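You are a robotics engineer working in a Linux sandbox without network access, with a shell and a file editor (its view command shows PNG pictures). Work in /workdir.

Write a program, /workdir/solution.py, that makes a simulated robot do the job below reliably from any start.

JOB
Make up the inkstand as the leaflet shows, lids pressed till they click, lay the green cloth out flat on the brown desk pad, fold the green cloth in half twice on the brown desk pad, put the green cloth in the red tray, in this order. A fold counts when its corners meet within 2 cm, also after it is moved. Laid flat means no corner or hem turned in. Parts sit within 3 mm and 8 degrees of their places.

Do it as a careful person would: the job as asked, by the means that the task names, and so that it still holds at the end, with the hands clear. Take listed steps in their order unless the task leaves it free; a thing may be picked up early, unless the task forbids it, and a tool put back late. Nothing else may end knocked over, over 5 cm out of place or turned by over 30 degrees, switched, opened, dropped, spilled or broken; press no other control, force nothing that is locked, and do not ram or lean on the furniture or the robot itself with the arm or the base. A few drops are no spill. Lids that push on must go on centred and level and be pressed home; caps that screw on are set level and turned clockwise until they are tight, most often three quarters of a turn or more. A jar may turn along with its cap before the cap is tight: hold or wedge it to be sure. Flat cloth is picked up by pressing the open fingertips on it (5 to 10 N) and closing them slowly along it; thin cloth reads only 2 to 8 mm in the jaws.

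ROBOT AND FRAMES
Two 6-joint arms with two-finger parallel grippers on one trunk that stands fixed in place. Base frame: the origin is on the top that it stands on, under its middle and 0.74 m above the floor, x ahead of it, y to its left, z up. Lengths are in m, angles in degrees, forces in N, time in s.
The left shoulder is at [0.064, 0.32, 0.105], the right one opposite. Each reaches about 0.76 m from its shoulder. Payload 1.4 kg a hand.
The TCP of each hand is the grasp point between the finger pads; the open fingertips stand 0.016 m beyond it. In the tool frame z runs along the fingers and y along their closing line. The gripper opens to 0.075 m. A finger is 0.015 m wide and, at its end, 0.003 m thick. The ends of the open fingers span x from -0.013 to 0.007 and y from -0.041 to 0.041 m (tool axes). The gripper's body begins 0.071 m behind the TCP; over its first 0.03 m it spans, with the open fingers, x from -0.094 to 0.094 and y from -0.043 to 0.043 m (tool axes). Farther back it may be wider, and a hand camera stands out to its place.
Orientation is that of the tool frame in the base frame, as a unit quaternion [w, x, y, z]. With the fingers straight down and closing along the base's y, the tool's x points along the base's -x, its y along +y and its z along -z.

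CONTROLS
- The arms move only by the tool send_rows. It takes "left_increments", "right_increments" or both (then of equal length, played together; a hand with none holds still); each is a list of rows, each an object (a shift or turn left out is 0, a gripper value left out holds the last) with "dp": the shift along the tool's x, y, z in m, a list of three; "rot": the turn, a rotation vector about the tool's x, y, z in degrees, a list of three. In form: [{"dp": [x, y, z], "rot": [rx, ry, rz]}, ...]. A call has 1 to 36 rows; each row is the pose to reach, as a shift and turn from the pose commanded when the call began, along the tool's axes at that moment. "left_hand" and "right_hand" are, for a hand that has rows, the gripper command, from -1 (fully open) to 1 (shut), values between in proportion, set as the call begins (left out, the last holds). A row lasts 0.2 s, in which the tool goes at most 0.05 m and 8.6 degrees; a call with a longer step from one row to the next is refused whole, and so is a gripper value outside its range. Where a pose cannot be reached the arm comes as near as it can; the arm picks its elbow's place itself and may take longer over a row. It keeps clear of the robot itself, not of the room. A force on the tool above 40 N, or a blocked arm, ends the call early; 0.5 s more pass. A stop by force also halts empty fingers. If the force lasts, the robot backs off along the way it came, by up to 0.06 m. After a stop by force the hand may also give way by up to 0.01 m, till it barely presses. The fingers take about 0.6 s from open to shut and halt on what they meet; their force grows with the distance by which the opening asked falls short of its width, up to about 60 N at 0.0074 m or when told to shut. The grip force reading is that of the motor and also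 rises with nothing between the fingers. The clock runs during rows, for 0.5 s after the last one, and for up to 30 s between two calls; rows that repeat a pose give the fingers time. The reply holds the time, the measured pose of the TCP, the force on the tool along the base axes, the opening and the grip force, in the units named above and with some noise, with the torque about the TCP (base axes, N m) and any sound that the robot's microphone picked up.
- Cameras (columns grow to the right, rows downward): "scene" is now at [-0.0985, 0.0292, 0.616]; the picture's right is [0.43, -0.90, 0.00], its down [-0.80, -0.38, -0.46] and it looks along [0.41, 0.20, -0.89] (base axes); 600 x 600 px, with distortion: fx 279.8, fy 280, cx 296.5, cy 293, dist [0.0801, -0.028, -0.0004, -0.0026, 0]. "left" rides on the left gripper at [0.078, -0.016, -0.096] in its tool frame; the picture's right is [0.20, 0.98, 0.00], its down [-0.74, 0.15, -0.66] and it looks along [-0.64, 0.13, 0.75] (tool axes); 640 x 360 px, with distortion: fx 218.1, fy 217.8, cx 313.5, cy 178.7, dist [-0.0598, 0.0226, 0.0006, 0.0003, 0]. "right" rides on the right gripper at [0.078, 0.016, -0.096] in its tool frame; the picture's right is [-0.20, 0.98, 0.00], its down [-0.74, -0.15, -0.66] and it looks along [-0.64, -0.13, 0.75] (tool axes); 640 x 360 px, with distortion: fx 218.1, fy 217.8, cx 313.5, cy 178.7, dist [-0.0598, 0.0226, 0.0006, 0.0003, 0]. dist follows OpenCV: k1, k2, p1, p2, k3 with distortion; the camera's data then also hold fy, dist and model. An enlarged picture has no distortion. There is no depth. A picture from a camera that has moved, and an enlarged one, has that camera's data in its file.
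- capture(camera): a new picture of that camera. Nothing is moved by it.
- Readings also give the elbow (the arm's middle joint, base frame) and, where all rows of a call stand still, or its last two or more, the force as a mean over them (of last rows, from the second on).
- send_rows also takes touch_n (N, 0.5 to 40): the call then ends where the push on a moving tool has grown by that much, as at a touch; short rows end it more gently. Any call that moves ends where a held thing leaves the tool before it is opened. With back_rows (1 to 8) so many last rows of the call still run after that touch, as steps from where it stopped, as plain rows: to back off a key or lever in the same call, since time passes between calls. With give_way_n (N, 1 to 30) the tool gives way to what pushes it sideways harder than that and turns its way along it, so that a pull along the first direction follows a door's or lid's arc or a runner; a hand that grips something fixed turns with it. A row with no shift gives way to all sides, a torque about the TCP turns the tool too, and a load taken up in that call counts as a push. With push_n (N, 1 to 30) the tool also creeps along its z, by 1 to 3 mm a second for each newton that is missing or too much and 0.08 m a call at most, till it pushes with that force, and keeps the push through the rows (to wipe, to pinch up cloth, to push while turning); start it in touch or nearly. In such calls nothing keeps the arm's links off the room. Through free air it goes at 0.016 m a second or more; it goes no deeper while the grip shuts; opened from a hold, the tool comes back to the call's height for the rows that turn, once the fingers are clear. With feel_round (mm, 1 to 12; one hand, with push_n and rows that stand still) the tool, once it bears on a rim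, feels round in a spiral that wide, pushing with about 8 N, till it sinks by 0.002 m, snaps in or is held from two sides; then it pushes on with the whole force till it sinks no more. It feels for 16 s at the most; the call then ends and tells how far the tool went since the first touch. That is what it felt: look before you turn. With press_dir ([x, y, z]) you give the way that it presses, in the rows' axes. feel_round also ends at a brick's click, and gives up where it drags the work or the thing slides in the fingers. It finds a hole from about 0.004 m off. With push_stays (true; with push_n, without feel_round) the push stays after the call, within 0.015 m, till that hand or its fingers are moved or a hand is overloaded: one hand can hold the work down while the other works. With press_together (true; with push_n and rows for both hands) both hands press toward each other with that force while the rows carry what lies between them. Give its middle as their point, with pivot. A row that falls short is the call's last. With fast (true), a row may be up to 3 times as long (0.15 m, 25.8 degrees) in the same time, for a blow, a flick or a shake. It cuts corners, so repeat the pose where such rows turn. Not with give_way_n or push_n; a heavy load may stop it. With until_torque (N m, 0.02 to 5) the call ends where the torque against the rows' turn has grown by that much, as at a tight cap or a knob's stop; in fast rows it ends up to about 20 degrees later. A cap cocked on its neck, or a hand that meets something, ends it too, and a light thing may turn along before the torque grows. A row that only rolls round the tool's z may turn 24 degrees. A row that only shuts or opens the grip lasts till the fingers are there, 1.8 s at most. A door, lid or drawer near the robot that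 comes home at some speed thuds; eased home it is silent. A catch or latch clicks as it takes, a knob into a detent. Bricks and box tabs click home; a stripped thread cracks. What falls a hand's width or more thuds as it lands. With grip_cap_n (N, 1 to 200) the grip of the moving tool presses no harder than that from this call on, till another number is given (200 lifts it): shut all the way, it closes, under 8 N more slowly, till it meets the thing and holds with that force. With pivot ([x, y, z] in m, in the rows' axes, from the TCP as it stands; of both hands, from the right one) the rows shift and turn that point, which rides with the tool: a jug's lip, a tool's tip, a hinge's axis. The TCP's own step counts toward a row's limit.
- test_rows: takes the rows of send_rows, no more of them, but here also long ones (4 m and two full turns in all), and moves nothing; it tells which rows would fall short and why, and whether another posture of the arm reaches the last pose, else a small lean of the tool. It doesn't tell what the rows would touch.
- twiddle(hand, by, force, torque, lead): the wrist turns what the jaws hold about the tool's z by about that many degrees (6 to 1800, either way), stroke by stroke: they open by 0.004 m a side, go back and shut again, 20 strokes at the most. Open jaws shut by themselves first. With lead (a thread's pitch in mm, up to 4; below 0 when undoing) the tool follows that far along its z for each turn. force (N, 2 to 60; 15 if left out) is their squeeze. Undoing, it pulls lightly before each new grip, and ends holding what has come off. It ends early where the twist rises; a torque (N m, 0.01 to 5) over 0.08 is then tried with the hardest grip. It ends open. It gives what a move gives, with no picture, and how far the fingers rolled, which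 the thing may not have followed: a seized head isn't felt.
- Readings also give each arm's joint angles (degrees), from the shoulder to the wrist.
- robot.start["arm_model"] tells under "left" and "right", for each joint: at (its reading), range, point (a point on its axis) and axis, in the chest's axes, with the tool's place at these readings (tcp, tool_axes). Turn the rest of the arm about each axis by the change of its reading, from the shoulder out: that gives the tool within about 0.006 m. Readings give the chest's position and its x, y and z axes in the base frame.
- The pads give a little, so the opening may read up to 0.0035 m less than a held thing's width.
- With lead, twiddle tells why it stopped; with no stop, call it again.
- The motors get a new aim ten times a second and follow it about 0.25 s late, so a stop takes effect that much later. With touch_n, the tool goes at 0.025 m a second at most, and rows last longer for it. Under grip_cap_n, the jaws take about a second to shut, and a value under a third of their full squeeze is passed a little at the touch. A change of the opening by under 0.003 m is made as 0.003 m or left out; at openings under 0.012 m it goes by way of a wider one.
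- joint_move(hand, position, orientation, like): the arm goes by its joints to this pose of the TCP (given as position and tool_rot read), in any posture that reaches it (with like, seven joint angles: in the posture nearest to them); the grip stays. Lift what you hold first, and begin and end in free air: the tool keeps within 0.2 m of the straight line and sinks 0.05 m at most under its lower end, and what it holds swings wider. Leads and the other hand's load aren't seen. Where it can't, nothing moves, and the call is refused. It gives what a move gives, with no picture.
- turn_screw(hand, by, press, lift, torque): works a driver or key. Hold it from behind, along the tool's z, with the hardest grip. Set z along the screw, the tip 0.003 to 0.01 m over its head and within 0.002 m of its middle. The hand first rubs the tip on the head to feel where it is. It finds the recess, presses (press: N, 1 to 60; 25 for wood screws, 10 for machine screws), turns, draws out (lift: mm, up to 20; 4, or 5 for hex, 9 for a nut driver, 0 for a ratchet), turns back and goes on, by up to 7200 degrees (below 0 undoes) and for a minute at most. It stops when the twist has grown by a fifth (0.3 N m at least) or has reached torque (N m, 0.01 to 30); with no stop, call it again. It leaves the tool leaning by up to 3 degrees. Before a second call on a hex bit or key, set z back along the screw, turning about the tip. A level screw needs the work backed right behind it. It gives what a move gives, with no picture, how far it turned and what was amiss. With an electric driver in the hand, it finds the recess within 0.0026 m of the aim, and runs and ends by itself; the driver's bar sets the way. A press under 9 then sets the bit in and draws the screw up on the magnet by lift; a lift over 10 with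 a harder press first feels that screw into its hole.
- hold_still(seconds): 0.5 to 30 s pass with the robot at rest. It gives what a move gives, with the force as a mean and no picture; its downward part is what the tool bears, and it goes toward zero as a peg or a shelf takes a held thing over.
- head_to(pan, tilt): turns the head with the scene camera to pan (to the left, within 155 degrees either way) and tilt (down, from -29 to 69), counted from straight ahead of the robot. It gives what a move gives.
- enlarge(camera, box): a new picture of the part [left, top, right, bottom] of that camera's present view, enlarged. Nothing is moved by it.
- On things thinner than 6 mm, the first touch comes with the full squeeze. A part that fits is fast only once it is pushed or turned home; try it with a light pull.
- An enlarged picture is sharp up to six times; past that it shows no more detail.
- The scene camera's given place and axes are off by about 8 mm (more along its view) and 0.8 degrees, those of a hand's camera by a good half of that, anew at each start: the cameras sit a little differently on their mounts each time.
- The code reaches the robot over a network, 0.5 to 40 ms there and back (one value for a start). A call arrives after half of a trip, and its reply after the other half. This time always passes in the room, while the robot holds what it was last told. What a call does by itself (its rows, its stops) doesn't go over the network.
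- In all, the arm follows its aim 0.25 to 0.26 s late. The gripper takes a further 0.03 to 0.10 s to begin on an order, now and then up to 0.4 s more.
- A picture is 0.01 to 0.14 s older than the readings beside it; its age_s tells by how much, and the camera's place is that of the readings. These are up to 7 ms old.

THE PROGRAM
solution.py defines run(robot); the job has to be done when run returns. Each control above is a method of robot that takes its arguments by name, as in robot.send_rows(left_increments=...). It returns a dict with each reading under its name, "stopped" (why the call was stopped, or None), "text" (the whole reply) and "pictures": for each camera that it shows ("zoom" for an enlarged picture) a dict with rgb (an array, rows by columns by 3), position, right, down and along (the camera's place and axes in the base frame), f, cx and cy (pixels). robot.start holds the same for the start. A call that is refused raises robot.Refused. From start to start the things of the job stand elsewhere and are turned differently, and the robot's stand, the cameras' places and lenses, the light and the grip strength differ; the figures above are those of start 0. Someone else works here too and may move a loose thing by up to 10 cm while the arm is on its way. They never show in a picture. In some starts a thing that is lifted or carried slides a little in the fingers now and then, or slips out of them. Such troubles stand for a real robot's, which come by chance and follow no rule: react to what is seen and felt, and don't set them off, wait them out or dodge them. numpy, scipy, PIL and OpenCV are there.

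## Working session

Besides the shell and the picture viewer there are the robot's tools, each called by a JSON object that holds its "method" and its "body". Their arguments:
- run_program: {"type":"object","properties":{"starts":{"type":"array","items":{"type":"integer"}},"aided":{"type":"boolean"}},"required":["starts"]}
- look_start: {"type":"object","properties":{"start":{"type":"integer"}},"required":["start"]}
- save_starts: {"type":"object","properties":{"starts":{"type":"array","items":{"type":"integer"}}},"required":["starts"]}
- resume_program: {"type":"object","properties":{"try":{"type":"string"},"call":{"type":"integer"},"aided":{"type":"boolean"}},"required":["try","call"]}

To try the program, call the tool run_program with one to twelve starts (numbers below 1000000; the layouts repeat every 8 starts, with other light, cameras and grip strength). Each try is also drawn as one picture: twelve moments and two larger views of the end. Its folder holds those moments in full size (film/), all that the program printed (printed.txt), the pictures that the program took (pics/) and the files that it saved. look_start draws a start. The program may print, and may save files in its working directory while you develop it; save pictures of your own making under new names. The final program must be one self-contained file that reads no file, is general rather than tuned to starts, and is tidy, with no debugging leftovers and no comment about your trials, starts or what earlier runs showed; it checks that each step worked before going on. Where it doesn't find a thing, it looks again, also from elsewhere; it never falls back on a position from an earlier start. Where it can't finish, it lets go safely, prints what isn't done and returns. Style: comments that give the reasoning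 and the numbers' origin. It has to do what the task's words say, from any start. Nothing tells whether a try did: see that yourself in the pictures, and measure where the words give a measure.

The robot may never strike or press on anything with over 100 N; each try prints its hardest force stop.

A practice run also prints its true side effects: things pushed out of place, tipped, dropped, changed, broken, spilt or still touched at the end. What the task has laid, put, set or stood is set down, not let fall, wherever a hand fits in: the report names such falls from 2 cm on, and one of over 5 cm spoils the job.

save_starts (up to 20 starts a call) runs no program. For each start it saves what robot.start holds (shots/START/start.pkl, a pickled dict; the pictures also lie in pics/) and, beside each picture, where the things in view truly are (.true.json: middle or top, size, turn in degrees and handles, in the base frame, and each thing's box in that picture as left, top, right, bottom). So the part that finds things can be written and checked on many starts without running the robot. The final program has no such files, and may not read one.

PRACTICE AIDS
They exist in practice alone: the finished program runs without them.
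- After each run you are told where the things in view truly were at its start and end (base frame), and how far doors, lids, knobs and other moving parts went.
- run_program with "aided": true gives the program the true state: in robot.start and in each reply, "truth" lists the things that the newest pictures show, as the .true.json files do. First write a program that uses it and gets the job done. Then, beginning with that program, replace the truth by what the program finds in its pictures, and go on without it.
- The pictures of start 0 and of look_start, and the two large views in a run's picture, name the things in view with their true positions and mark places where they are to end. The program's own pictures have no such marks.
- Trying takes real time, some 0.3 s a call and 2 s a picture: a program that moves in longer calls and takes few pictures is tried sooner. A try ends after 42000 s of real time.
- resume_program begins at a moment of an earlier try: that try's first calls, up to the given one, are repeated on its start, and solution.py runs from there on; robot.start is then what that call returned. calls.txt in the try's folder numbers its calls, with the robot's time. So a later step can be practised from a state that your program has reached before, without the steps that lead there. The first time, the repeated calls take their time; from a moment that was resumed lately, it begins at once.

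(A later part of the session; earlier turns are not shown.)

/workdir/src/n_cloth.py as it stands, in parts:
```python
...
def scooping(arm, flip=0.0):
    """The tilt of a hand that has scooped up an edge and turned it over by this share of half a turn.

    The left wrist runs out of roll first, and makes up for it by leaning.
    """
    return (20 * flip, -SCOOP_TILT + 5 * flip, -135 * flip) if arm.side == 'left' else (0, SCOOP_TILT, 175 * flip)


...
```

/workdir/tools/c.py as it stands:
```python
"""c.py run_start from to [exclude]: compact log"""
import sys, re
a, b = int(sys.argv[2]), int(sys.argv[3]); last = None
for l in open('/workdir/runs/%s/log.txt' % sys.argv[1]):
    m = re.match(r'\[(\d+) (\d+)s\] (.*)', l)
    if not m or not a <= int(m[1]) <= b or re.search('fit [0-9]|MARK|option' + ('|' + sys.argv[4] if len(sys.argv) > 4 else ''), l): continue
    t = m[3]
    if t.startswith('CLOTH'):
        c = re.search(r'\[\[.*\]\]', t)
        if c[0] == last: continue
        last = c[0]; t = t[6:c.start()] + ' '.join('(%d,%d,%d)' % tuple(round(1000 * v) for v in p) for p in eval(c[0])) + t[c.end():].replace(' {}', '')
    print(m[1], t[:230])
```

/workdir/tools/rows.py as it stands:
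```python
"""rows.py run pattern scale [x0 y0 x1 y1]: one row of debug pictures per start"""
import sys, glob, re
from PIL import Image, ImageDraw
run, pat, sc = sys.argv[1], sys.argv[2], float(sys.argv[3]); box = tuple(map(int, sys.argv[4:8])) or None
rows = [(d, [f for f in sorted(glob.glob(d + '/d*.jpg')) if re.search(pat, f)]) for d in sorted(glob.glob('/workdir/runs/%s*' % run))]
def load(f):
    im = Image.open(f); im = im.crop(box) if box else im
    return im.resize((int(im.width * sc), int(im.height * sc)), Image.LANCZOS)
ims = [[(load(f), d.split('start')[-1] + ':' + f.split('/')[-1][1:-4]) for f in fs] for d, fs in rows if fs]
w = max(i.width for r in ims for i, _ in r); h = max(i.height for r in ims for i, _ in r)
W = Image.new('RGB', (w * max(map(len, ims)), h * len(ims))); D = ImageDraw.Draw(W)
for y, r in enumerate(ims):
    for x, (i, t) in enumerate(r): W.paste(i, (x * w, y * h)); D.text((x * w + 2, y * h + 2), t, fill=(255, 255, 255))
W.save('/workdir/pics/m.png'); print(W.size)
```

View /workdir/pics/m.png

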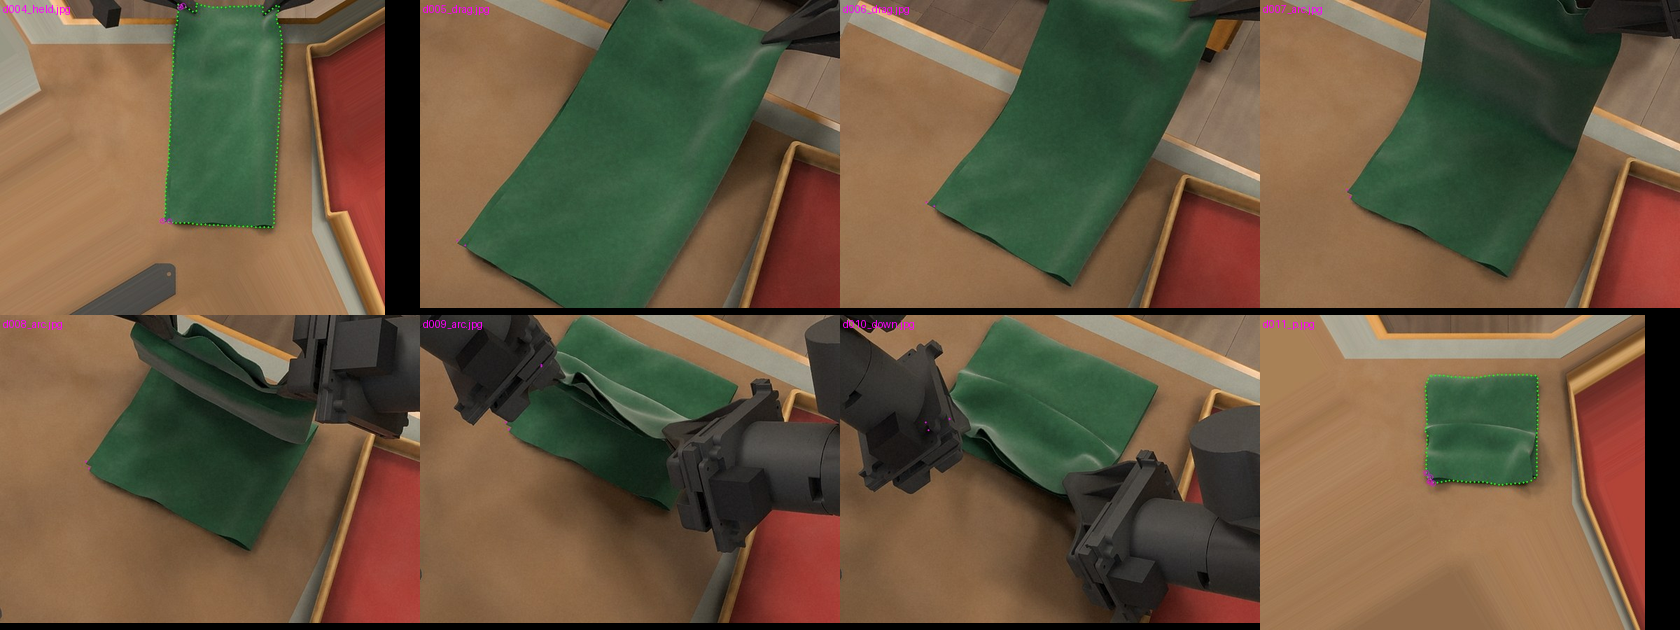

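```bash
cd /workdir
cat src/g_ink.py src/exp_ink.txt
```

```text
# ----------------------------------------------------- inkstand: assembly

# Places (x, y, yaw) from which the hand looks over the desk, as high as it gets with its fingers down.
LOOKOUTS = [(0.33, 0.54, 0), (0.25, 0.55, 0), (0.10, 0.55, 0), (0.30, 0.56, 90), (0.28, 0.44, 90),
            (0.15, 0.68, 10), (0.12, 0.50, 90), (0.33, 0.42, -30), (0.25, 0.65, 45)]
LOOKOUT_HEIGHT = 0.17


def leaflet_parts():
    """The parts in the leaflet's order. With the rail behind, it has blue on the left and red on the right."""
    wells = [Part('inkwell', 'red', 0.048), Part('inkwell', 'blue', -0.048)]
    sockets = [Part('socket', 'steel', 0.098), Part('socket', 'steel', -0.098)]
    lids = [Part('lid', 'gold', well.slot, well) for well in wells]
    pens = [Part('pen', colour, socket.slot, socket) for colour, socket in zip(('red', 'blue'), sockets)]
    return wells + lids + sockets + [Part('shaker', 'copper', 0.0)] + pens


class Inkstand:
    """Makes up the inkstand with the left arm, the only one that reaches it."""

    def __init__(self, rig):
        self.rig, self.arm, self.parts = rig, rig.left, leaflet_parts()
        self.base = self.carried = None

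    def note(self, part, where):
        part.where = where
        self.rig.obstacles.pop(part, None)
        if where is not None:
            self.rig.obstacles[part] = part.balls(where)

    def note_base(self, where):
        self.base = where
        for part in self.parts:
            if part.seated:
                self.note(part, self.seat(part, part.home))

    def seat(self, part, z):
        return np.r_[placed([part.slot, 0, 0], self.base)[:2], self.base[2], z, 0, 0]

    def bulk(self):
        """Points around the carried part, in the tool's axes."""
        part = self.carried
        return np.r_[at(part.body, 0), part.body, [[0, 0, part.height]]] @ self.held[1].T + self.held[0]

    def behind_hand(self, view):
        hidden = self.arm.fingers_in(view)
        if self.carried:
            hidden = np.maximum(hidden, grown(silhouette(self.arm.from_tool(view), self.bulk()), 4))
        return hidden

    def behind_seated(self, view, base):
        hidden = self.behind_hand(view)
        for part in self.parts:
            if part.seated and base is not None:
                cover = placed(placed(part.body, (part.slot, 0, 0, part.home)), base)
                hidden = np.maximum(hidden, grown(silhouette(view, np.r_[cover, at(cover, BASE_TOP)]), 4))
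        return hidden

    def fit_base(self, view, where, sd):
        hidden = self.behind_seated(view, where)
        return EdgeFit(view, lambda x: view.project(placed(BASE_OUTLINE, x)), np.r_[where[:3], 0, 0, 0],
                       np.diag(np.square([sd, sd, sd * 400, 0.0007, 0.25, 0.25])), PALE_WOOD, hidden, 0.25)

    def sight_base(self, view):
        where, score = locate(view, BASE_OUTLINE, BASE_TOP, PALE_WOOD, 0.25, WORK, np.arange(0, 360, 2.0))
        fit = max((self.fit_base(view, where + [0, 0, flip], 0.002) for flip in (0, 180)), key=lambda fit: fit.count)
        DEBUG_FIT('base %.2f' % score, fit)
        if fit.count > 80 and fit.share > 0.75:
            self.note_base(fit.x)

    def sight_parts(self, view, name):
        """Note where the loose parts of this name stand; returns those that the picture shows."""
        loose, seen = [part for part in self.parts if part.name == name and not part.seated], []
        for fit in loose[0].sightings(view, self.behind_seated(view, self.base)):
            on_base = self.base is not None and (
                np.abs((fit.x[:2] - self.base[:2]) @ rot('z', self.base[2])[:2, :2]) < np.divide(BASE_SIZE, 2) + 0.008).all()
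            if loose and not on_base:
                part = min(loose, key=lambda part: 0.015 if part.where is None else length(part.where[:2] - fit.x[:2]))
                self.note(part, fit.x)
                loose.remove(part)
                seen.append(part)
        return seen

    def survey(self, wanted=()):
        """Look around until the base and the wanted parts are found."""
        for lookout in LOOKOUTS + [None]:
            missing = sorted({part.name for part in wanted if part.where is None})
            if not missing and self.base is not None:
                return
            if lookout is None:
                raise Trouble('the %s is not to be found' % (missing + ['base'])[0])
            self.arm.go(*self.arm.raised((at(lookout, 0.0), down(lookout[2])), LOOKOUT_HEIGHT),
                        opening=None if self.carried else FULL_OPENING)
            view = self.arm.look()
            if self.base is None:
                self.sight_base(view)
            for name in missing:
                self.sight_parts(view, name)
            if len(wanted) == 1: SAVE('survey', view.rgb); LOG('survey', lookout, TRUE(wanted[0]))

    def gripping(self, part, where, yaw, pitch, rise=0.0):
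        """The hand's pose on a part, with the lower corners of its fingers at the part's grasp height."""
        R = down(yaw, pitch)
        low = min((R @ [x, 0, TIP])[2] for x in (HEEL, TOE))
        spot = placed([0, 0, part.grasp], where)
        return at(spot - R @ [-0.001, 0, 0.008], spot[2] - low + rise), R

    def plan(self, part):
        """The hand's pitch and its yaws at the tray and at the base that leave the most room at both."""
        arm, seat, opening = self.arm, self.seat(part, part.home), part.width + 0.016
        hidden = {key: self.rig.obstacles.pop(key) for key in (part, part.host) if key in self.rig.obstacles}

        def comfort(where, yaw, pitch):
            ease = min(arm.ease(self.gripping(part, where, yaw, pitch, rise), None, opening) for rise in (0, 0.025, 0.05))
            return min(ease, 1.5) - (wrap(yaw - arm.outward(where)) / 200) ** 2 - (pitch / 35) ** 2

        options = []
        for pitch in range(-15, 36, 5):
            if part.kind == 'inkwell':
                twist = wrap(seat[2] - part.where[2], 90)
                pairs = [(yaw, yaw + twist) for yaw in part.where[2] + np.arange(0, 360, 90)]
            else:
                pairs = [[max(arm.outward(where) + np.arange(-100, 101, 10), key=lambda yaw: comfort(where, yaw, pitch))
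                          for where in (part.where, seat)]]
            options += [(min(comfort(part.where, a, pitch), comfort(seat, b, pitch)), pitch, a, b) for a, b in pairs]
        self.rig.obstacles.update(hidden)
        LOG('plan', part.name, np.round(max(options), 2))
        if max(options)[0] < -0.5:
            raise Trouble('the hand cannot get at the %s' % part.name)
        return max(options)[1:]

    def grasp(self, part, yaw):
        """Come down on a part, grip it and lift it."""
        arm = self.arm
        arm.move(*self.gripping(part, part.where, yaw, self.pitch), 0.015)
        arm.grip(0.0, 6, grip_cap_n=58)
        self.origin, self.first_yaw = part.where, yaw
        self.note(part, None)
        LOG('picked', part.name, arm.width, ERR(part, self.origin))
        if not -0.0045 < arm.width - part.width < 0.002:  # the pads give by up to 3.5 mm
            raise Trouble('the fingers have missed the %s' % part.name)
        # The part's frame in the tool's axes, turned so that its x runs along the fingers' faces.
        (p, R), (foot, axes) = arm.pose, pose_of(self.origin)
        lean = np.degrees(axes[:2, 2] @ toward(yaw))  # across the fingers they have set it upright
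        self.carried, self.held = part, (R.T @ (foot - p) * [1, 0, 1], R.T @ rot('z', yaw) @ rot('y', lean))
        arm.load = carried(part.balls(), self.held)
        self.rise()

    def rise(self):
        self.rig.travel({self.arm: [self.arm.raised(self.arm.goal, rise) for rise in (0.04, 0.072)]}, 0.015)

    def release(self, part):
        arm = self.arm
        arm.follow([(arm.goal[0] + UP * 0.002, arm.goal[1])] * 4, part.width + 0.012, rest=0)
        self.carried, arm.load = None, arm.load[:0]
        self.rise()

    def pick(self, part):
        """Fetch a loose part. It may have been moved meanwhile, so it is sighted again from just above."""
        arm = self.arm
        for _ in range(4):
            self.survey([part])
            before, (self.pitch, yaw, self.yaw) = part.where, self.plan(part)
            arm.go(*arm.raised(self.gripping(part, before, yaw, self.pitch), 0.072), opening=part.width + 0.016)
            view = arm.look()
            if part not in self.sight_parts(view, part.name):
                SAVE('unseen', view.rgb); LOG('unseen', TRUE(part))
                self.note(part, None)
            elif length(part.where[:2] - before[:2]) < 0.008:
                return self.grasp(part, yaw + wrap(part.where[2] - before[2], 90))
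        raise Trouble('the %s is not where it was seen' % part.name)

    def bearing(self, part, foot):
        """The hand's pose that holds the part upright with its foot at this point."""
        yaw = self.base[2] + 90 * round((self.yaw - self.base[2]) / 90) if part.kind == 'inkwell' else self.yaw
        R = rot('z', yaw) @ self.held[1].T
        return foot - R @ self.held[0], R

    def foot(self):
        p, R = self.arm.pose
        return p + R @ self.held[0]

    def measure_held(self, part, view):
        """See how the part sits in the fingers. If it is not as it was gripped, it has slid along them."""
        local, hidden = self.arm.from_tool(view), self.arm.fingers_in(view, 0.001)
        fit, slid = (part.fit(local, hidden, np.zeros(6), sd, self.held) for sd in
                     ([0.0015, 0.0005, 0.5, 0.0015, 0.2, 0.3], [0.003, 0.0005, 0.5, 0.006, 0.2, 3.0]))
        LOG('held', (fit.x * [1000, 1000, 1, 1000, 1, 1]).round(1), '%.2f %.2f' % (fit.share, slid.share), fit.count, slid.count, ERR(part, np.r_[self.foot()[:2], 0, self.foot()[2]]))
        if slid.count > 1.3 * fit.count and slid.share > 0.6:
            fit = slid
            DEBUG_FIT('slid', fit); LOG('SLID', (fit.x * [1000, 1000, 1, 1000, 1, 1]).round(1))
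        if fit.share > 0.5:
            shift, twist = pose_of(fit.x)
            self.held = (self.held[0] + self.held[1] @ shift, self.held[1] @ twist)
        else: DEBUG_FIT('badheld', fit)

    def come_over(self, part):
        """Carry the part to above its seat, making sure that the base is still there."""
        arm = self.arm
        for _ in range(3):
            self.survey()
            arm.go(*arm.raised(self.bearing(part, at(self.seat(part, 0), 0)), 0.08))
            fit = self.fit_base(arm.look(), self.base, 0.002)
            if fit.count >= 20 and fit.share > 0.7:
                return self.note_base(fit.x)
            DEBUG_FIT('nobase', fit)
            self.base = None
        raise Trouble('the base is not where it was seen')

    def take_aim(self, part):
        """Measure the held part and its seat in one picture, so that the arm's errors drop out."""
        arm, (p, R), seat = self.arm, self.arm.pose, self.seat(part, part.entry)
        view = arm.look(np.r_[self.bulk(), (placed(rectangle(0, 0, 0, 0.05, 0.05), seat) - p) @ R], 4)
        self.measure_held(part, view)
        if part.host:
            fit = part.host.fit(view, self.behind_hand(view), self.seat(part, HOLE_FLOOR),
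                                [0.001, 0.001, 0.7, 0.0005, 0.2, 0.2])
            entry = placed([0, 0, part.entry - HOLE_FLOOR], fit.x)
        else:
            fit = self.fit_base(view, self.base, 0.001)
            entry = placed([part.slot, 0, part.entry], fit.x)
        if fit.share < 0.6: DEBUG_FIT('badseat', fit)
        return (entry if fit.share > 0.6 else pose_of(seat)[0]), view.p

    def steer(self, part, points):
        """Lead the part's foot through points, making up for what the joints' friction holds back."""
        extra = np.zeros(3)
        for point in points:
            self.arm.move(*self.bearing(part, point + extra), 0.004, free=False)
            extra[:2] += 0.8 * (point - self.foot())[:2]

    def insert(self, part):
        """Put the carried part into its seat; it counts as in when it has sunk by half of the way."""
        arm, early = self.arm, 0.0
        for _ in range(3):
            arm.move(*self.bearing(part, at(self.seat(part, 0), part.entry + 0.02)), 0.015)
            entry, eye = self.take_aim(part)
            # One picture leaves open how far off things are. Meeting the rim too early or late tells it.
            aim = entry + early * (eye - entry) / (eye - entry)[2]
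            self.steer(part, [aim + rise * UP for rise in (0.010, 0.005, 0.002)])
            press(arm, 8, 7)
            rim, enough = self.foot()[2], aim[2] - (part.entry - part.home) / 2
            LOG('  push', ((self.foot() - aim) * 1000).round(1))
            if rim > enough:
                arm.look(); LOG('  RIM', TRUE(part, True), 'yaw %.0f' % self.yaw)
                try:
                    push(arm, [arm.goal] * 7, 8, feel_round=4)
                except Trouble:  # it also stops on finding the hole
                    if arm.width < part.width / 2:
                        raise
                press(arm, 8, 7)
                LOG('  feel', ((self.foot() - aim) * 1000).round(1))
                enough = rim - (part.entry - part.home) / 2
            if self.foot()[2] < enough:
                return
            early = np.clip(rim - entry[2], -0.003, 0.008)
        raise Trouble('the %s does not go in' % part.name)

    def click(self, part):
        """Press a lid home: first as it is held, and should the fingers slide, with their tips on its top."""
        arm, rig = self.arm, self.rig
        top = self.foot() + part.height * UP
        for _ in range(3):
            if not rig.clicked:
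                push(arm, [arm.goal] * 6, 30)
        LOG('  lid', rig.clicked, ((self.foot() - top + part.height * UP) * 1000).round(1))
        self.release(part)
        if not rig.clicked:
            R = arm.lean(top, self.yaw)[1]
            arm.move(top + 0.01 * UP - R @ [(TOE + HEEL) / 2, 0, TIP], R, 0.012, opening=0.0)
            press(arm, 8)
            for _ in range(3):
                if not rig.clicked:
                    push(arm, [arm.goal] * 6, 30)
            LOG('  top', rig.clicked, ((arm.tips - top) * 1000).round(1))
            self.rise()

    def place(self, part):
        arm = self.arm
        self.come_over(part)
        self.rig.clicked = False
        self.insert(part)
        where = np.r_[self.foot()[:2], self.base[2], part.home, 0, 0]
        if part.kind == 'lid':
            self.click(part)
        else:
            self.release(part)
        view = arm.look()
        fit = part.fit(view, arm.fingers_in(view), where, [0.0012, 0.0012, 1, 0.003, 1.5, 1.5])
        if fit.share < 0.5: DEBUG_FIT('after', fit)
        part.seated = True
        self.note_base(self.base)
        LOG('placed', part.name, 'share %.2f z %.4f' % (fit.share, fit.x[3]), fit.x[4:].round(), TRUE(part, True))

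    def back_off(self, part):
        """After a mishap, stand a part that is still held where it came from, and take the hand up."""
        arm = self.arm
        if self.carried and arm.width > part.width / 2:
            if self.foot()[2] < 0.07:
                self.rise()
            R = rot('z', self.first_yaw) @ self.held[1].T
            pose = (pose_of(self.origin)[0] + 0.004 * UP - R @ self.held[0], R)
            arm.go(*arm.raised(pose, 0.07))
            arm.move(*pose, 0.012)
            press(arm, 5)
        if arm.tips[2] < 0.09:
            self.release(part)
        self.carried, arm.load = None, arm.load[:0]

    def make_up(self):
        for part in self.parts:
            for _ in range(5):
                try:
                    self.pick(part)
                    self.place(part)
                    break
                except Trouble as trouble:
                    SAVE('trouble', self.arm.look().rgb)
                    LOG('TROUBLE', trouble, self.arm.width, self.arm.tips, TRUE(part))
                    self.back_off(part)
                    if 'not to be found' in str(trouble): break
def main(robot):
    rig = Rig(Spy(robot)); L, R = rig.left, rig.right
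    rig.turn_head(30, 60); learn_pad(rig)
    rig.model.observe(['pad'], lambda x: (x - [0.2, 0.215, 0]) / [1e-4, 1e-4, 0.01])
    L.swing([0.10, 0.56, 0.26], down(165, 35, -25)); SAVE('leaf', L.look().rgb)
    L.swing([0.16, 0.58, 0.20], down(70, 30))
    L.swing([0.36, 0.33, 0.20], down(0, 25))
    L.swing([0.32, 0.31, 0.05], down(0)); LOG(learn_fingertips(L))
    for p, o in [([0.33, 0.28, 0.13], (-85, 0)), ([0.18, 0.10, 0.15], (-100, 10)), ([0.31, 0.12, 0.14], (-45, 5)), ([0.31, 0.30, 0.16], (30, 0))]:
        L.swing(p, down(*o)); learn_from(L, [PAD_MARK])
    ink = Inkstand(rig); ink.survey(ink.parts)
    rig.model.add('base', ink.base[:3], [0.005, 0.005, 1.5])
    for u, z, yaw, pitch in [(0.0, 0.09, -60, 0), (0.02, 0.08, 0, 0), (-0.01, 0.10, 50, 0), (0.08, 0.09, 0, 12)]:
        L.go(placed([u, 0, z], ink.base), down(L.outward(ink.base) + yaw, pitch)); learn_from(L, [BASE_MARK])
    ink.base = np.r_[rig.model['base'], 0, 0, 0]
    ink.make_up()
```

```bash
cd /workdir && cat src/f_ink.py; sed -n '1,120p;168,200p' src/d_cal.py
```

```text
# ------------------------------------------------------- inkstand: shapes

# All sizes were measured in calibrated pictures. The base's x runs along it, its rail is at +y.
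BASE_TOP, BASE_SIZE = 0.024, (0.236, 0.080)
BASE_OUTLINE = np.concatenate(
    [segment([-0.118, -0.04, BASE_TOP], [0.118, -0.04, BASE_TOP], 60), arc(0, 0, BASE_TOP, 0.0128, 24, 0, -360),
     segment([0.118, -0.04, BASE_TOP], [0.118, 0.02, BASE_TOP], 16),
     segment([-0.118, 0.02, BASE_TOP], [-0.118, -0.04, BASE_TOP], 16)]
    + [polygon(rectangle(x, 0, BASE_TOP, 0.0396, 0.0396)[::-1], 10) for x in (-0.048, 0.048)]
    + [arc(x, 0, BASE_TOP, 0.0108, 24, 0, -360) for x in (-0.098, 0.098)])
PALE_WOOD = np.array([0.8, 0.7, -0.5])  # brighter and yellower than both the holes and the desk
BASE_MARK = ('base', BASE_OUTLINE, PALE_WOOD, 0.25)
HOLE_FLOOR, TRAY_FLOOR = 0.012, 0.005
WORK = Plan((0.0, 0.28), (0.44, 0.80), 0.002)  # the desk beside the left arm
# What sets a part off from its ground, as weights for the logarithms of red, green and blue.
TINTS = {'red': [1.0, -0.6, -0.4], 'blue': [-1.0, 0.1, 0.9], 'gold': [0.5, 0.5, -1.0],
         'copper': [1.0, -0.5, -0.5], 'steel': [0.0] * 3, 'glossy': [0.0] * 3}


def colours(view):
    """How surely each pixel has each colour; the ramps lie between the hues measured on the things."""
    hue, bright = hues(view, 0.8), np.log(blur(view.rgb.max(-1), 0.8) + 3)
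    grey = (length(hue) < 0.4) & (bright > np.median(bright))
    a, b = np.moveaxis(hue - (commonest(hue[grey], 0.04) if grey.any() else 0), -1, 0)
    bright -= np.percentile(bright, 70)

    def ramp(value, start, end):
        return np.clip((value - start) / (end - start), 0, 1).astype(np.float32)

    lit = ramp(bright, -1.7, -1.3)
    return {'red': ramp(a + b, 0.15, 0.35) * ramp(a, 0.15, 0.3) * lit, 'blue': ramp(b - a, 0.2, 0.35) * lit,
            'gold': ramp(-b - a, 0.25, 0.45) * lit, 'copper': ramp(a, 0.35, 0.48) * ramp(a + b, 0.45, 0.25) * lit,
            'dark': ramp(bright, -0.5, -1.0), 'steel': ramp(np.hypot(a, b), 0.35, 0.2) * ramp(bright, -0.6, -0.2)}


class Part:
    """A part of the inkstand: its shape (in mm), where it is and where it belongs.

    slot is its place along the base; host is the part that it goes on or in, if not the base.
    """

    def __init__(self, kind, colour, slot, host=None):
        self.kind, self.slot, self.host = kind, slot, host
        self.name = '%s %s' % (colour, kind)
        self.where, self.seated = None, False
        self.entry, self.home = BASE_TOP, HOLE_FLOOR  # heights of its foot on entering and when home
        self.edges = []  # inner edges that show besides its outline
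        # Each sign is a colour, whether it must or must not show, and the points where.
        if kind == 'inkwell':
            self.width, self.height, self.grasp = 0.038, 0.043, 0.017
            self.body = np.r_[rectangle(0, 0, 0, 0.0374, 0.0374), rectangle(0, 0, 0.0338, 0.0374, 0.0374)]
            self.edges = [('glossy', lathe((9.75, 34), (9.75, 41.3))), ('glossy', lathe((6.9, 43.1)))]
            self.signs = [(colour, 1, lathe((16, 4), (16, 30))), (colour, 0, lathe((5, 41))), (colour, 0, lathe((42, 17)))]
        elif kind == 'lid':
            self.width, self.height, self.grasp = 0.028, 0.019, 0.003
            self.body = lathe((13.9, 0), (13.9, 14.3), (11, 16.6), (6, 18.3), (1, 19))
            self.signs = [(colour, 1, lathe((11, 3), (11, 13), (4, 10))), (colour, 0, lathe((24, 9)))]
            self.entry, self.home = HOLE_FLOOR + 0.043, HOLE_FLOOR + 0.034
        elif kind == 'socket':
            self.width, self.height, self.grasp = 0.020, 0.034, 0.017
            self.body = lathe((9.4, 0), (10, 3), (10, 34))
            self.edges = [('glossy', lathe((10, 34))), ('glossy', lathe((6, 34)))]
            self.signs = [(colour, 1, lathe((8.2, 34))), ('dark', 1, lathe((4, 34)))]
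        elif kind == 'shaker':
            self.width, self.height, self.grasp = 0.024, 0.045, 0.021
            self.body = lathe((11.4, 0), (11.9, 2), (11.9, 40), (8.4, 44.8))
            self.signs = [(colour, 1, lathe((9, 4), (9, 22), (8, 40))), (colour, 0, lathe((22, 22)))]
        else:
            self.width, self.height, self.grasp = 0.012, 0.122, 0.062
            self.body = lathe((5.2, 26), (6, 45), (6, 95), (3.6, 119), (1.5, 121.6))
            self.signs = [(colour, 1, lathe((3, 45), (3, 70), (3, 95), (1, 115))), (colour, 0, lathe((16, 55), (14, 100)))]
            self.entry, self.home = HOLE_FLOOR + 0.034, HOLE_FLOOR + 0.006
        self.edges = [(colour, self.body)] + self.edges

    def balls(self, where=(0, 0, 0)):
        radius = min(self.width / 2, 0.009)
        spots = rectangle(0, 0, 0, *[self.width - 2 * radius] * 2) * (1.1 if self.kind == 'inkwell' else 0.75)
        levels = np.linspace(radius, self.height - radius, 2 + int(self.height / 0.02))
        return np.c_[placed(np.concatenate([at(spots, z) for z in levels]), where), np.full(4 * len(levels), radius)]

    def likeness(self, view, shades, spots):
        """From 0 to 1, how much the picture looks as if the part stood on each of these spots."""
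        score = 1.0
        for colour, wanted, points in self.signs:
            uv = view.project(spots[..., None, :] + points[::6])
            share = sample(shades[colour], uv) * view.inside(uv)
            score = score * (share.mean(-1) ** 2 if wanted else 1 - share.mean(-1))
        return score

    def fit(self, view, hidden, where, sd, frame=(np.zeros(3), np.eye(3))):
        """Lay the part's edges on a picture, starting from a place that is given in some frame."""
        def pixels(points, x):
            return view.project(placed(points, x) @ frame[1].T + frame[0])

        outline = np.concatenate([contour(body, pixels(body, where), 48) for _, body in self.edges])
        tints = np.repeat([TINTS[colour] for colour, _ in self.edges], 48, 0)
        return EdgeFit(view, lambda x: pixels(outline, x), where, np.diag(np.square(sd)), tints, hidden, 0.3)

    def sightings(self, view, hidden):
        """Fits of parts like this one that stand in a picture; where it is expected, less proof will do."""
        shades = {colour: shade * (1 - hidden) for colour, shade in colours(view).items()}
        score, found = blur(self.likeness(view, shades, at(WORK.xy, TRAY_FLOOR)), 0.7), []
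        square, lean = self.kind == 'inkwell', 2.5 if self.kind == 'pen' else 0.01  # pens have play in their holes
        sd = np.array([0.002, 0.002, 10 if square else 0.01, 0.0002, lean, lean])
        for _ in range(3):
            spot, sure = WORK.xy[np.unravel_index(score.argmax(), score.shape)], score.max()
            if sure < 0.08:
                break
            score[length(WORK.xy - spot) < 0.025] = 0
            fit = max((self.fit(view, hidden, [*spot, yaw, TRAY_FLOOR, 0, 0], sd)
                       for yaw in ((0, 30, 60) if square else (0,))), key=lambda fit: fit.count)
            fit = self.fit(view, hidden, fit.x, sd * 0.5)
            expected = self.where is not None and length(self.where[:2] - fit.x[:2]) < 0.01
            if fit.share + sure < 1.0: LOG('   sight', self.name, fit.x[:3], 'sure %.2f share %.2f' % (sure, fit.share), expected, ERR(self, fit.x))
            if fit.share + sure > (0.6 if expected else 0.9) and fit.found.mean() > (0.35 if expected else 0.5):
                found.append(fit)
        return found
# ------------------------------------------------------------ calibration

DESK = Plan((-0.10, -0.42), (0.50, 0.82), 0.004)  # all of the desk that lies before the arms
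GAZE = (30, 60)  # pan and tilt of the head that show it
PAD_SIDE = 0.42
PAD_OUTLINE = polygon(rectangle(0, 0, 0.0003, PAD_SIDE, PAD_SIDE), 70)
BROWN = np.array([1.0, -0.6, -0.4])  # the pad against the grey desk, in logarithms of red, green, blue


def find_fingertips(shown, gone, local):
    """Pixels of the two open fingertips: what is dark in one picture and not in the other."""
    a, b = (blur(view.rgb[..., 0], 0.8) ** 2 + 1 for view in (shown, gone))
    b *= np.median(a / b)
    dark = a < 0.35 * b
    if dark.sum() < 500:
        return None
    cover = cv2.resize((b - a) / np.maximum(b - np.median(a[dark]), 900), None, fx=3, fy=3, interpolation=cv2.INTER_CUBIC)
    labels, count = ndimage.label(ndimage.binary_opening(cover > 0.5, iterations=3))
    if count < 2:
        return None
    tips = []
    for label in 1 + np.argsort(np.bincount(labels.ravel())[1:])[-2:]:
        rays = local.rays((np.argwhere(labels == label)[:, ::-1] + 0.5) / 3 - 0.5)
        points = local.p - rays * (local.p[0] / rays[:, :1])  # on the plane of the two fingers
        end = points[:, 2].max()
        tips.append([0.0, points[points[:, 2] > end - 0.0015, 1].mean(), end])
    tips = np.array(sorted(tips, key=lambda tip: tip[1]))
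    plausible = abs(tips[0, 2] - tips[1, 2]) < 0.003 and 0.06 < tips[1, 1] - tips[0, 1] < 0.1
    return local.project(tips) if plausible else None


def learn_fingertips(arm):
    """Tie the hand's camera to its fingers. The hand must be open over a bright, plain ground."""
    around = np.array([[x, y, z] for x in (-0.004, 0.016) for y in (-0.052, 0.052) for z in (0.0, 0.03)])
    arm.grip(FULL_OPENING)
    shown = arm.look(around)
    arm.grip(0.004)
    gone = arm.look(around)
    arm.grip(FULL_OPENING)
    pixels = find_fingertips(shown, gone, arm.from_tool(shown))
    if pixels is None:
        return False
    # Where a finger's outline ends, measured against cameras calibrated by turning the wrist.
    tips = np.array([[0.0056, s * (shown.width / 2 + 0.00155), TIP] for s in (-1, 1)])
    arm.rig.model.observe(arm.unknowns[1:], lambda x: (arm.from_tool(shown, x).project(tips) - pixels).ravel() / 0.5)
    return True


def pad_alone(view, where, hidden):
    """A copy of a view with only the pad left on bare desk, and the mask of what hides its edge.

    The wooden rims of desk and trays have the pad's tint, only stronger, and would catch the outline.
    """
    hue = hues(view)
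    inner = view.project(placed(at(Plan((-0.2, -0.2), (0.2, 0.2), 0.005).xy, 0.0), where))
    inner = inner[view.inside(inner) & (sample(hidden, inner) == 0)]
    if len(inner) < 100:
        return view, np.ones_like(hidden)
    pad = opened((length(hue - commonest(sample(hue, inner), 0.04)) < 0.08) & (hidden == 0), 2.5)
    labels = ndimage.label(pad)[0]
    pad &= np.isin(labels, labels[opened(pad, 6)])
    ring = grown(pad, 8) & ~grown(pad, 3) & (view.rgb[..., 1] > np.median(view.rgb[pad, 1]))
    desk = length(hue - commonest(hue[ring], 0.04)) < 0.12
    on_edge = opened(~pad & ~desk, 2.5) & grown(pad, 3)
    alone = copy.copy(view)
    alone.rgb = np.where(grown(pad, 5)[..., None], view.rgb, np.median(view.rgb[ring & desk], 0))
    return alone, np.maximum(hidden, grown(on_edge, 4))


def learn_from(arm, marks):
    """Fit the arm's errors to one more picture of things of known shape; marks: (name, outline, tint, strong)."""
    model, view = arm.rig.model, arm.look()
    play = 'play %d' % len(model.slots)
    model.add(play, 0.0, PLAY_SD)
    used = False
    for name, outline, tint, strong in marks:
        names = arm.unknowns + [play, name]
        shown, hidden = view, arm.fingers_in(view)
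        if name == 'pad':
            shown, hidden = pad_alone(view, model['pad'], hidden)
        fit = EdgeFit(shown, lambda x, o=outline: arm.camera(view, x).project(placed(o, x[27:])),
                      *model.belief(names), tint, hidden, strong)
        DEBUG_FIT('learn ' + name, fit)
        if fit.count >= 40 and fit.share > 0.45 and fit.surprise < 7:
            model.observe(names, lambda x, f=fit: f.misfit(x) / 0.5)
            used = True
    return used


def learn_pad(rig):
    """Find the desk pad from the head and fit the head camera to its square."""
    where, score = locate(rig.look(), PAD_OUTLINE, 0.0, BROWN, 0.15, DESK, np.arange(-45, 45, 1.5))
    if score < 0.25:
        return False
    view = rig.look(placed(rectangle(0, 0, 0, PAD_SIDE, PAD_SIDE), where), 12)
    sd = [0.015, 0.015, 2.0]
    shown, hidden = pad_alone(view, where, np.zeros(view.rgb.shape[:2], np.float32))
    fit = EdgeFit(shown, lambda x: rig.head_camera(view, x).project(placed(PAD_OUTLINE, x[9:])),
                  np.r_[np.zeros(9), where], np.diag(np.r_[HEAD_CAMERA_SD, sd] ** 2), BROWN, hidden, 0.15)
    DEBUG_FIT('pad %.2f' % score, fit)
    if fit.share < 0.5:
        return False
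    rig.model.add('pad', fit.x[9:], sd)
    rig.model.observe(['head camera', 'pad'], lambda x: fit.misfit(x) / 0.5)
    return True


PAD_MARK = ('pad', PAD_OUTLINE, BROWN, 0.15)

TRAY_OUTLINE = polygon(rectangle(0, 0, 0, 0.218, 0.218), 40)  # as much of its red floor as the rim leaves in view
TRAY_RIM = np.c_[polygon(rectangle(0, 0, 0.012, 0.233, 0.233), 18)[:, 0], np.full(72, 0.010)]
# Poses (x, y from the pad's middle, z, yaw, pitch, roll) that show a hand the pad's edges with all joints turned.
PAD_VIEWS = {'left': [(0.13, 0.06, 0.13, -85, 0, 0), (-0.02, -0.11, 0.15, -100, 10, 0), (0.11, -0.09, 0.14, -45, 5, 0),
                      (0.16, 0.04, 0.09, 0, 0, -45), (0.11, 0.09, 0.16, 30, 0, 0)],
             'right': [(0.13, -0.18, 0.12, 85, 15, 0), (0.0, -0.25, 0.15, 120, 5, 0), (0.13, -0.26, 0.10, 140, 0, -15),
                       (0.12, -0.15, 0.22, 60, 30, 0), (0.14, -0.05, 0.12, 60, 30, 0), (0.15, -0.13, 0.09, 0, 0, 45),
                       (0.08, -0.17, 0.14, 10, 5, 15)]}
ASIDE = {'left': ([0.31, 0.44, 0.20], 25.0), 'right': ([0.36, -0.25, 0.16], 10.0)}  # out of the head's sight of the pad


    else:
        raise Trouble('the %s camera does not see its fingers' % arm.side)
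    used = 0
    for x, y, z, *angles in PAD_VIEWS[arm.side]:
        pose = (placed([x, y, z], pad), down(*angles))
        if arm.ease(pose) > 0.2:
            arm.go(*pose)
            used += learn_from(arm, [PAD_MARK])
        else: LOG('skip view', x, y, z, arm.ease(pose))
    step_aside(arm.rig, [arm])
    if used < 3:
        raise Trouble('the %s camera does not see the pad' % arm.side)


def calibrate(rig):
    """The readings are off by up to 2 cm and 6 degrees; the pad's square serves to find out by how much."""
    for pan in (0, 15, -15):
        rig.turn_head(GAZE[0] + pan, GAZE[1])
        if learn_pad(rig):
            break
    else:
        raise Trouble('the desk pad is not to be found')
    rig.obstacles['parts tray'] = beside_pad(rig, 0.135)  # as high as a pen stands
    rig.left.move(*rig.left.raised(rig.left.goal, max(0, 0.19 - rig.left.tips[2])))
    step_aside(rig)
    find_tray(rig)
    heap = Patch(rig)
    rig.obstacles['heap'] = np.array([[*heap.middle, 0.0, 0.09]])
    for arm in (rig.right, rig.left):
        calibrate_arm(arm, heap)
    del rig.obstacles['heap']
```

```bash
cd /workdir && python3 tools/c.py 073_start22 255 460 'tight' | cut -c1-175; grep -h " pad \[" runs/073_*/log.txt runs/069_*/log.txt | cut -c1-90
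```

```text
255 29 p area 0.94 (162,68,5) (169,375,1) (460,358,-22) (463,55,-3) 0.94 0.016
255 ends [0.4607 0.0624 0.4505 0.3664]
265    slide [ 0. -1. -0.] [ 1. -0.  1.] | [-1. -1.  4.] [-10.  -3.   9.] [array([16., -0.]), array([0., 0.])]
269 30 p area 0.92 (163,73,5) (177,380,1) (459,358,-28) (463,53,-4) 0.94 0.016
269 ends [0.4578 0.0603 0.4511 0.3675]
284 scoop [0.0017, 0.002]
287 hang (153,62,57) (134,353,74) (187,326,345) (200,52,344) 0.15 0.358
293 laid (231,52,3) (250,361,1) (449,338,-101) (462,41,-89) 0.71 0.012
303    slide [-0. -1.  1.] [-4.  0.  2.] | [ 6. -0.  8.] [-4. -1.  9.] [array([ 0., -0.]), array([-16.,  18.])]
307 33 p area 0.95 (159,48,1) (169,363,1) (453,354,-23) (470,46,-13) 0.97 0.006
312 creased 404
312 oblong off [  9. -14.   2. -30.] blunt [6. 2. 1. 2.] ragged 11 skew 0.5 [0.3091 0.2091]
314 ends [0.4567 0.0533 0.4507 0.3608]
324    slide [ 1. -0. -1.] [ 0. -1.  1.] | [ 1.  2. 10.] [-12.  -2.   7.] [array([14.,  2.]), array([0., 0.])]
328 37 p area 0.93 (161,54,1) (175,367,1) (453,353,-27) (468,44,-15) 0.94 0.005
328 ends [0.4533 0.053  0.4509 0.362 ]
343 scoop [0.0017, 0.002]
346 hang (159,47,58) (126,345,73) (188,326,341) (214,52,343) 0.18 0.354
352 laid (235,39,1) (240,352,1) (445,348,-89) (461,46,-98) 0.73 0.006
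362    slide [1. 1. 0.] [-5.  1.  2.] | [ 5.  2. 11.] [-6. -1. 10.] [array([ 0., -0.]), array([-16.,  18.])]
366 40 p area 0.96 (165,37,1) (155,351,1) (453,363,-15) (472,57,-22) 0.97 0.005
371 creased 164
371 oblong off [  9. -23.   2. -16.] blunt [6. 2. 2. 4.] ragged 10 skew -1.6 [0.3064 0.2076]
373 ends [0.4522 0.0607 0.4472 0.3676]
383    slide [-0. -1. -1.] [-0.  1.  1.] | [-0.  7.  6.] [-10.   0.   7.] [array([14.,  1.]), array([ 0., -0.])]
387 44 p area 0.94 (167,42,1) (163,356,1) (455,359,-20) (468,51,-25) 0.95 0.005
387 ends [0.4511 0.0565 0.4503 0.3647]
397    slide [-1. -2. -0.] [1. 0. 1.] | [-2. -1.  8.] [-11.  -2.   6.] [array([14.,  5.]), array([0., 0.])]
401 45 p area 0.92 (168,47,1) (170,361,1) (451,359,-27) (463,52,-31) 0.92 0.005
401 ends [0.4485 0.0567 0.448  0.3666]
411    slide [-1.  0. -0.] [-1. -0.  1.] | [-1.  2.  6.] [-11.  -1.   5.] [array([15., -4.]), array([ 0., -0.])]
415 46 p area 0.87 (186,45,1) (184,359,1) (447,360,-40) (458,53,-49) 0.89 0.005
415 ends [0.4488 0.057  0.4475 0.3681]
425    slide [-0.  1. -1.] [ 1. -0.  1.] | [-3.  2.  3.] [-11.  -2.   6.] [array([15.,  0.]), array([ 0., -0.])]
429 47 p area 0.83 (200,44,1) (196,357,1) (449,362,-51) (455,53,-65) 0.84 0.005
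429 ends [0.4494 0.0568 0.4481 0.3695]
439    slide [ 0. -1. -0.] [-1.  0.  2.] | [-3.  1.  6.] [-9. -2.  4.] [array([14., -3.]), array([ 0., -0.])]
443 48 p area 0.78 (214,46,1) (211,360,1) (446,362,-65) (453,55,-81) 0.8 0.004
443 TROUBLE the cloth does not slide ['hang_out', 'take_far_edge']
449 ends [0.4485 0.0568 0.449  0.3698]
459    slide [ 0.  1. -0.] [-1.  0.  1.] | [-1.  4.  7.] [-12.   1.   7.] [array([14., -4.]), array([ 0., -0.])]
[50 62s] pad [ 0.2015  0.212  -0.0822] 0.44749261302039994 /workdir/runs/073_start16
[50 61s] pad [ 0.1926  0.2144 -0.0475] 0.4390541438103669 /workdir/runs/073_start17
[56 68s] pad [0.1961 0.2166 0.0679] 0.44257664710714417 /workdir/runs/073_start18
[48 59s] pad [ 0.2099  0.2149 -0.2177] 0.4564320890860459 /workdir/runs/073_start19
[50 61s] pad [0.1985 0.2137 0.1345] 0.4449910320861872 /workdir/runs/073_start20
[50 61s] pad [0.1994 0.2169 0.6068] 0.445943634169986 /workdir/runs/073_start21
[50 61s] pad [0.2024 0.2188 0.3154] 0.44888716477874774 /workdir/runs/073_start22
[50 63s] pad [0.1994 0.2136 0.0031] 0.44593822615886286 /workdir/runs/073_start23
[62 73s] pad [ 0.205   0.2156 -0.3931] 0.4515406012066729 /workdir/runs/069_start10
[48 61s] pad [0.2049 0.2202 0.1936] 0.4513675120904249 /workdir/runs/069_start11
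[50 62s] pad [0.1988 0.2158 0.2425] 0.44533627242601853 /workdir/runs/069_start12
[50 61s] pad [ 0.199   0.2138 -0.0911] 0.4454912840201323 /workdir/runs/069_start13
[62 74s] pad [ 0.2018  0.2193 -0.4203] 0.4483188279317732 /workdir/runs/069_start14
[50 64s] pad [ 0.1986  0.2182 -0.0003] 0.4451203190633883 /workdir/runs/069_start15
[50 62s] pad [ 0.2005  0.2124 -0.598 ] 0.44695191360291425 /workdir/runs/069_start8
[50 61s] pad [0.1974 0.2185 0.2005] 0.443933376777902 /workdir/runs/069_start9
```

```bash
cd /workdir && grep -E "TROUBLE|>>|FAILED" runs/073_*/log.txt | sed 's/runs.073_start//; s/.log.txt//' | cut -c1-190 | head -50; grep -E "TROUBLE|>>|SLID|slid" runs/049_start0/log.txt | cut -c1-260 | head -20
```

```text
16:[72 102s] TROUBLE the left arm finds no clear way ['pull_open', 'pinch', 'set_down', 'go', 'way']
16:[88 130s] TROUBLE the left arm finds no clear way ['pull_open', 'pinch', 'set_down', 'go', 'way']
16:[103 163s] TROUBLE the left arm finds no clear way ['pull_open', 'pinch', 'set_down', 'go', 'way']
16:[265 456s]    >> send_rows ['the left wrist leant on something, up to 30 N']
16:[267 457s]    >> send_rows ['the left wrist leant on something, up to 26 N']
16:[268 459s]    >> send_rows ['the left wrist leant on something, up to 6 N']
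17:[73 104s] TROUBLE the arms would meet ['pull_open', 'pinch', 'set_down', 'travel']
17:[97 145s]    >> send_rows ['stopped in row 1 (left hand): the held thing left the tool; the commanded pose is now the measured one']
18:[93 138s] TROUBLE the arms would meet ['pull_open', 'tauten', 'carry_between', 'carry', 'travel']
18:[134 225s]    >> send_rows ['stopped in row 11 (left hand): the held thing left the tool; the commanded pose is now the measured one']
18:[134 225s] TROUBLE stopped in row 11 (left hand): the held thing left the tool; the commanded pose is now the measured one ['pull_open', 'tauten', 'carry', 'travel', 'play']
18:[156 272s]    >> send_rows ['right hand out of reach, approached as far as the arm can: row 4 (row 4: the arm would meet the other arm; short by 0.015 m and 7.0 degrees)']
18:[156 272s] TROUBLE a pose was out of reach ['pull_open', 'pinch', 'set_down', 'travel', 'play']
18:[157 272s]    >> send_rows ['right hand out of reach, approached as far as the arm can: row 1 (row 1: the arm would meet the other arm; short by 0.02 m and 0.0 degrees)']
21:[70 98s]    >> send_rows ['stopped in row 4 (right hand): the held thing left the tool; the commanded pose is now the measured one']
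21:[70 98s] TROUBLE stopped in row 4 (right hand): the held thing left the tool; the commanded pose is now the measured one ['pull_open', 'pinch', 'move', 'follow', 'play']
21:[445 790s] FAILED Trouble('the arms would meet') [('main', 2282), ('fold', 2128), ('take_far_edge', 1968), ('scoop', 1882), ('travel', 829)]
22:[83 120s] TROUBLE a hand does not hold the cloth ['pull_open', 'pinch', 'check_hold']
22:[112 170s] TROUBLE a hand does not hold the cloth ['pull_open', 'pinch', 'check_hold']
22:[149 236s] TROUBLE the arms would meet ['pull_open', 'tauten', 'carry_between', 'carry', 'travel']
22:[172 286s]    >> send_rows ['stopped in row 1 (right hand): the held thing left the tool; the commanded pose is now the measured one']
22:[443 765s] TROUBLE the cloth does not slide ['hang_out', 'take_far_edge']
22:[519 892s] TROUBLE the cloth does not slide ['hang_out', 'take_far_edge']
22:[523 895s] FAILED Trouble('the cloth does not come to lie flat') [('main', 2279), ('spread_out', 2119)]
23:[69 99s]    >> send_rows ['stopped in row 1 (right hand): the held thing left the tool; the commanded pose is now the measured one']
23:[84 123s] TROUBLE a hand does not hold the cloth ['pull_open', 'pinch', 'check_hold']
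23:[113 168s] TROUBLE a hand does not hold the cloth ['pull_open', 'pinch', 'check_hold']
23:[276 464s]    >> send_rows ["right hand out of reach, approached as far as the arm can: row 1 (row 1: the arm can't take that pose from this posture; short by 0.0 m and 3.0 degrees)"]
23:[328 558s] TROUBLE the arms have no room ['pull_open', 'pinch', 'set_down', 'compromise']
23:[352 603s]    >> send_rows ['stopped in row 1 (left hand): the held thing left the tool; the commanded pose is now the measured one']
23:[377 651s] FAILED Trouble('the cloth does not come to lie flat') [('main', 2279), ('spread_out', 2119)]
[90 139s]    >> send_rows ['heard: snap']
[108 168s]    >> send_rows ['heard: snap']
[116 181s]    >> send_rows ['stopped in row 4 (left hand): the held thing left the tool; the commanded pose is now the measured one']
[117 181s] TROUBLE stopped in row 4 (left hand): the held thing left the tool; the commanded pose is now the measured one 0.0 [0.3724 0.5221 0.0714] [([0.375, 0.526, 0.022], 0), ([0.259, 0.522, 0.022], 0)]
[160 250s]    >> send_rows ['stopped in row 6 (left hand): the held thing left the tool; the commanded pose is now the measured one']
[161 250s] TROUBLE stopped in row 6 (left hand): the held thing left the tool; the commanded pose is now the measured one 0.0 [0.316  0.5197 0.0905] [([0.285, 0.535, 0.017], 90)]
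[180 279s] TROUBLE the copper shaker is not to be found 0.0745 [0.2468 0.6468 0.1541] [([0.285, 0.535, 0.017], 90)]
```

```bash
cd /workdir && python3 tools/rows.py 073 '_q\.' 0.42
```

```text
(2079, 1512)
```

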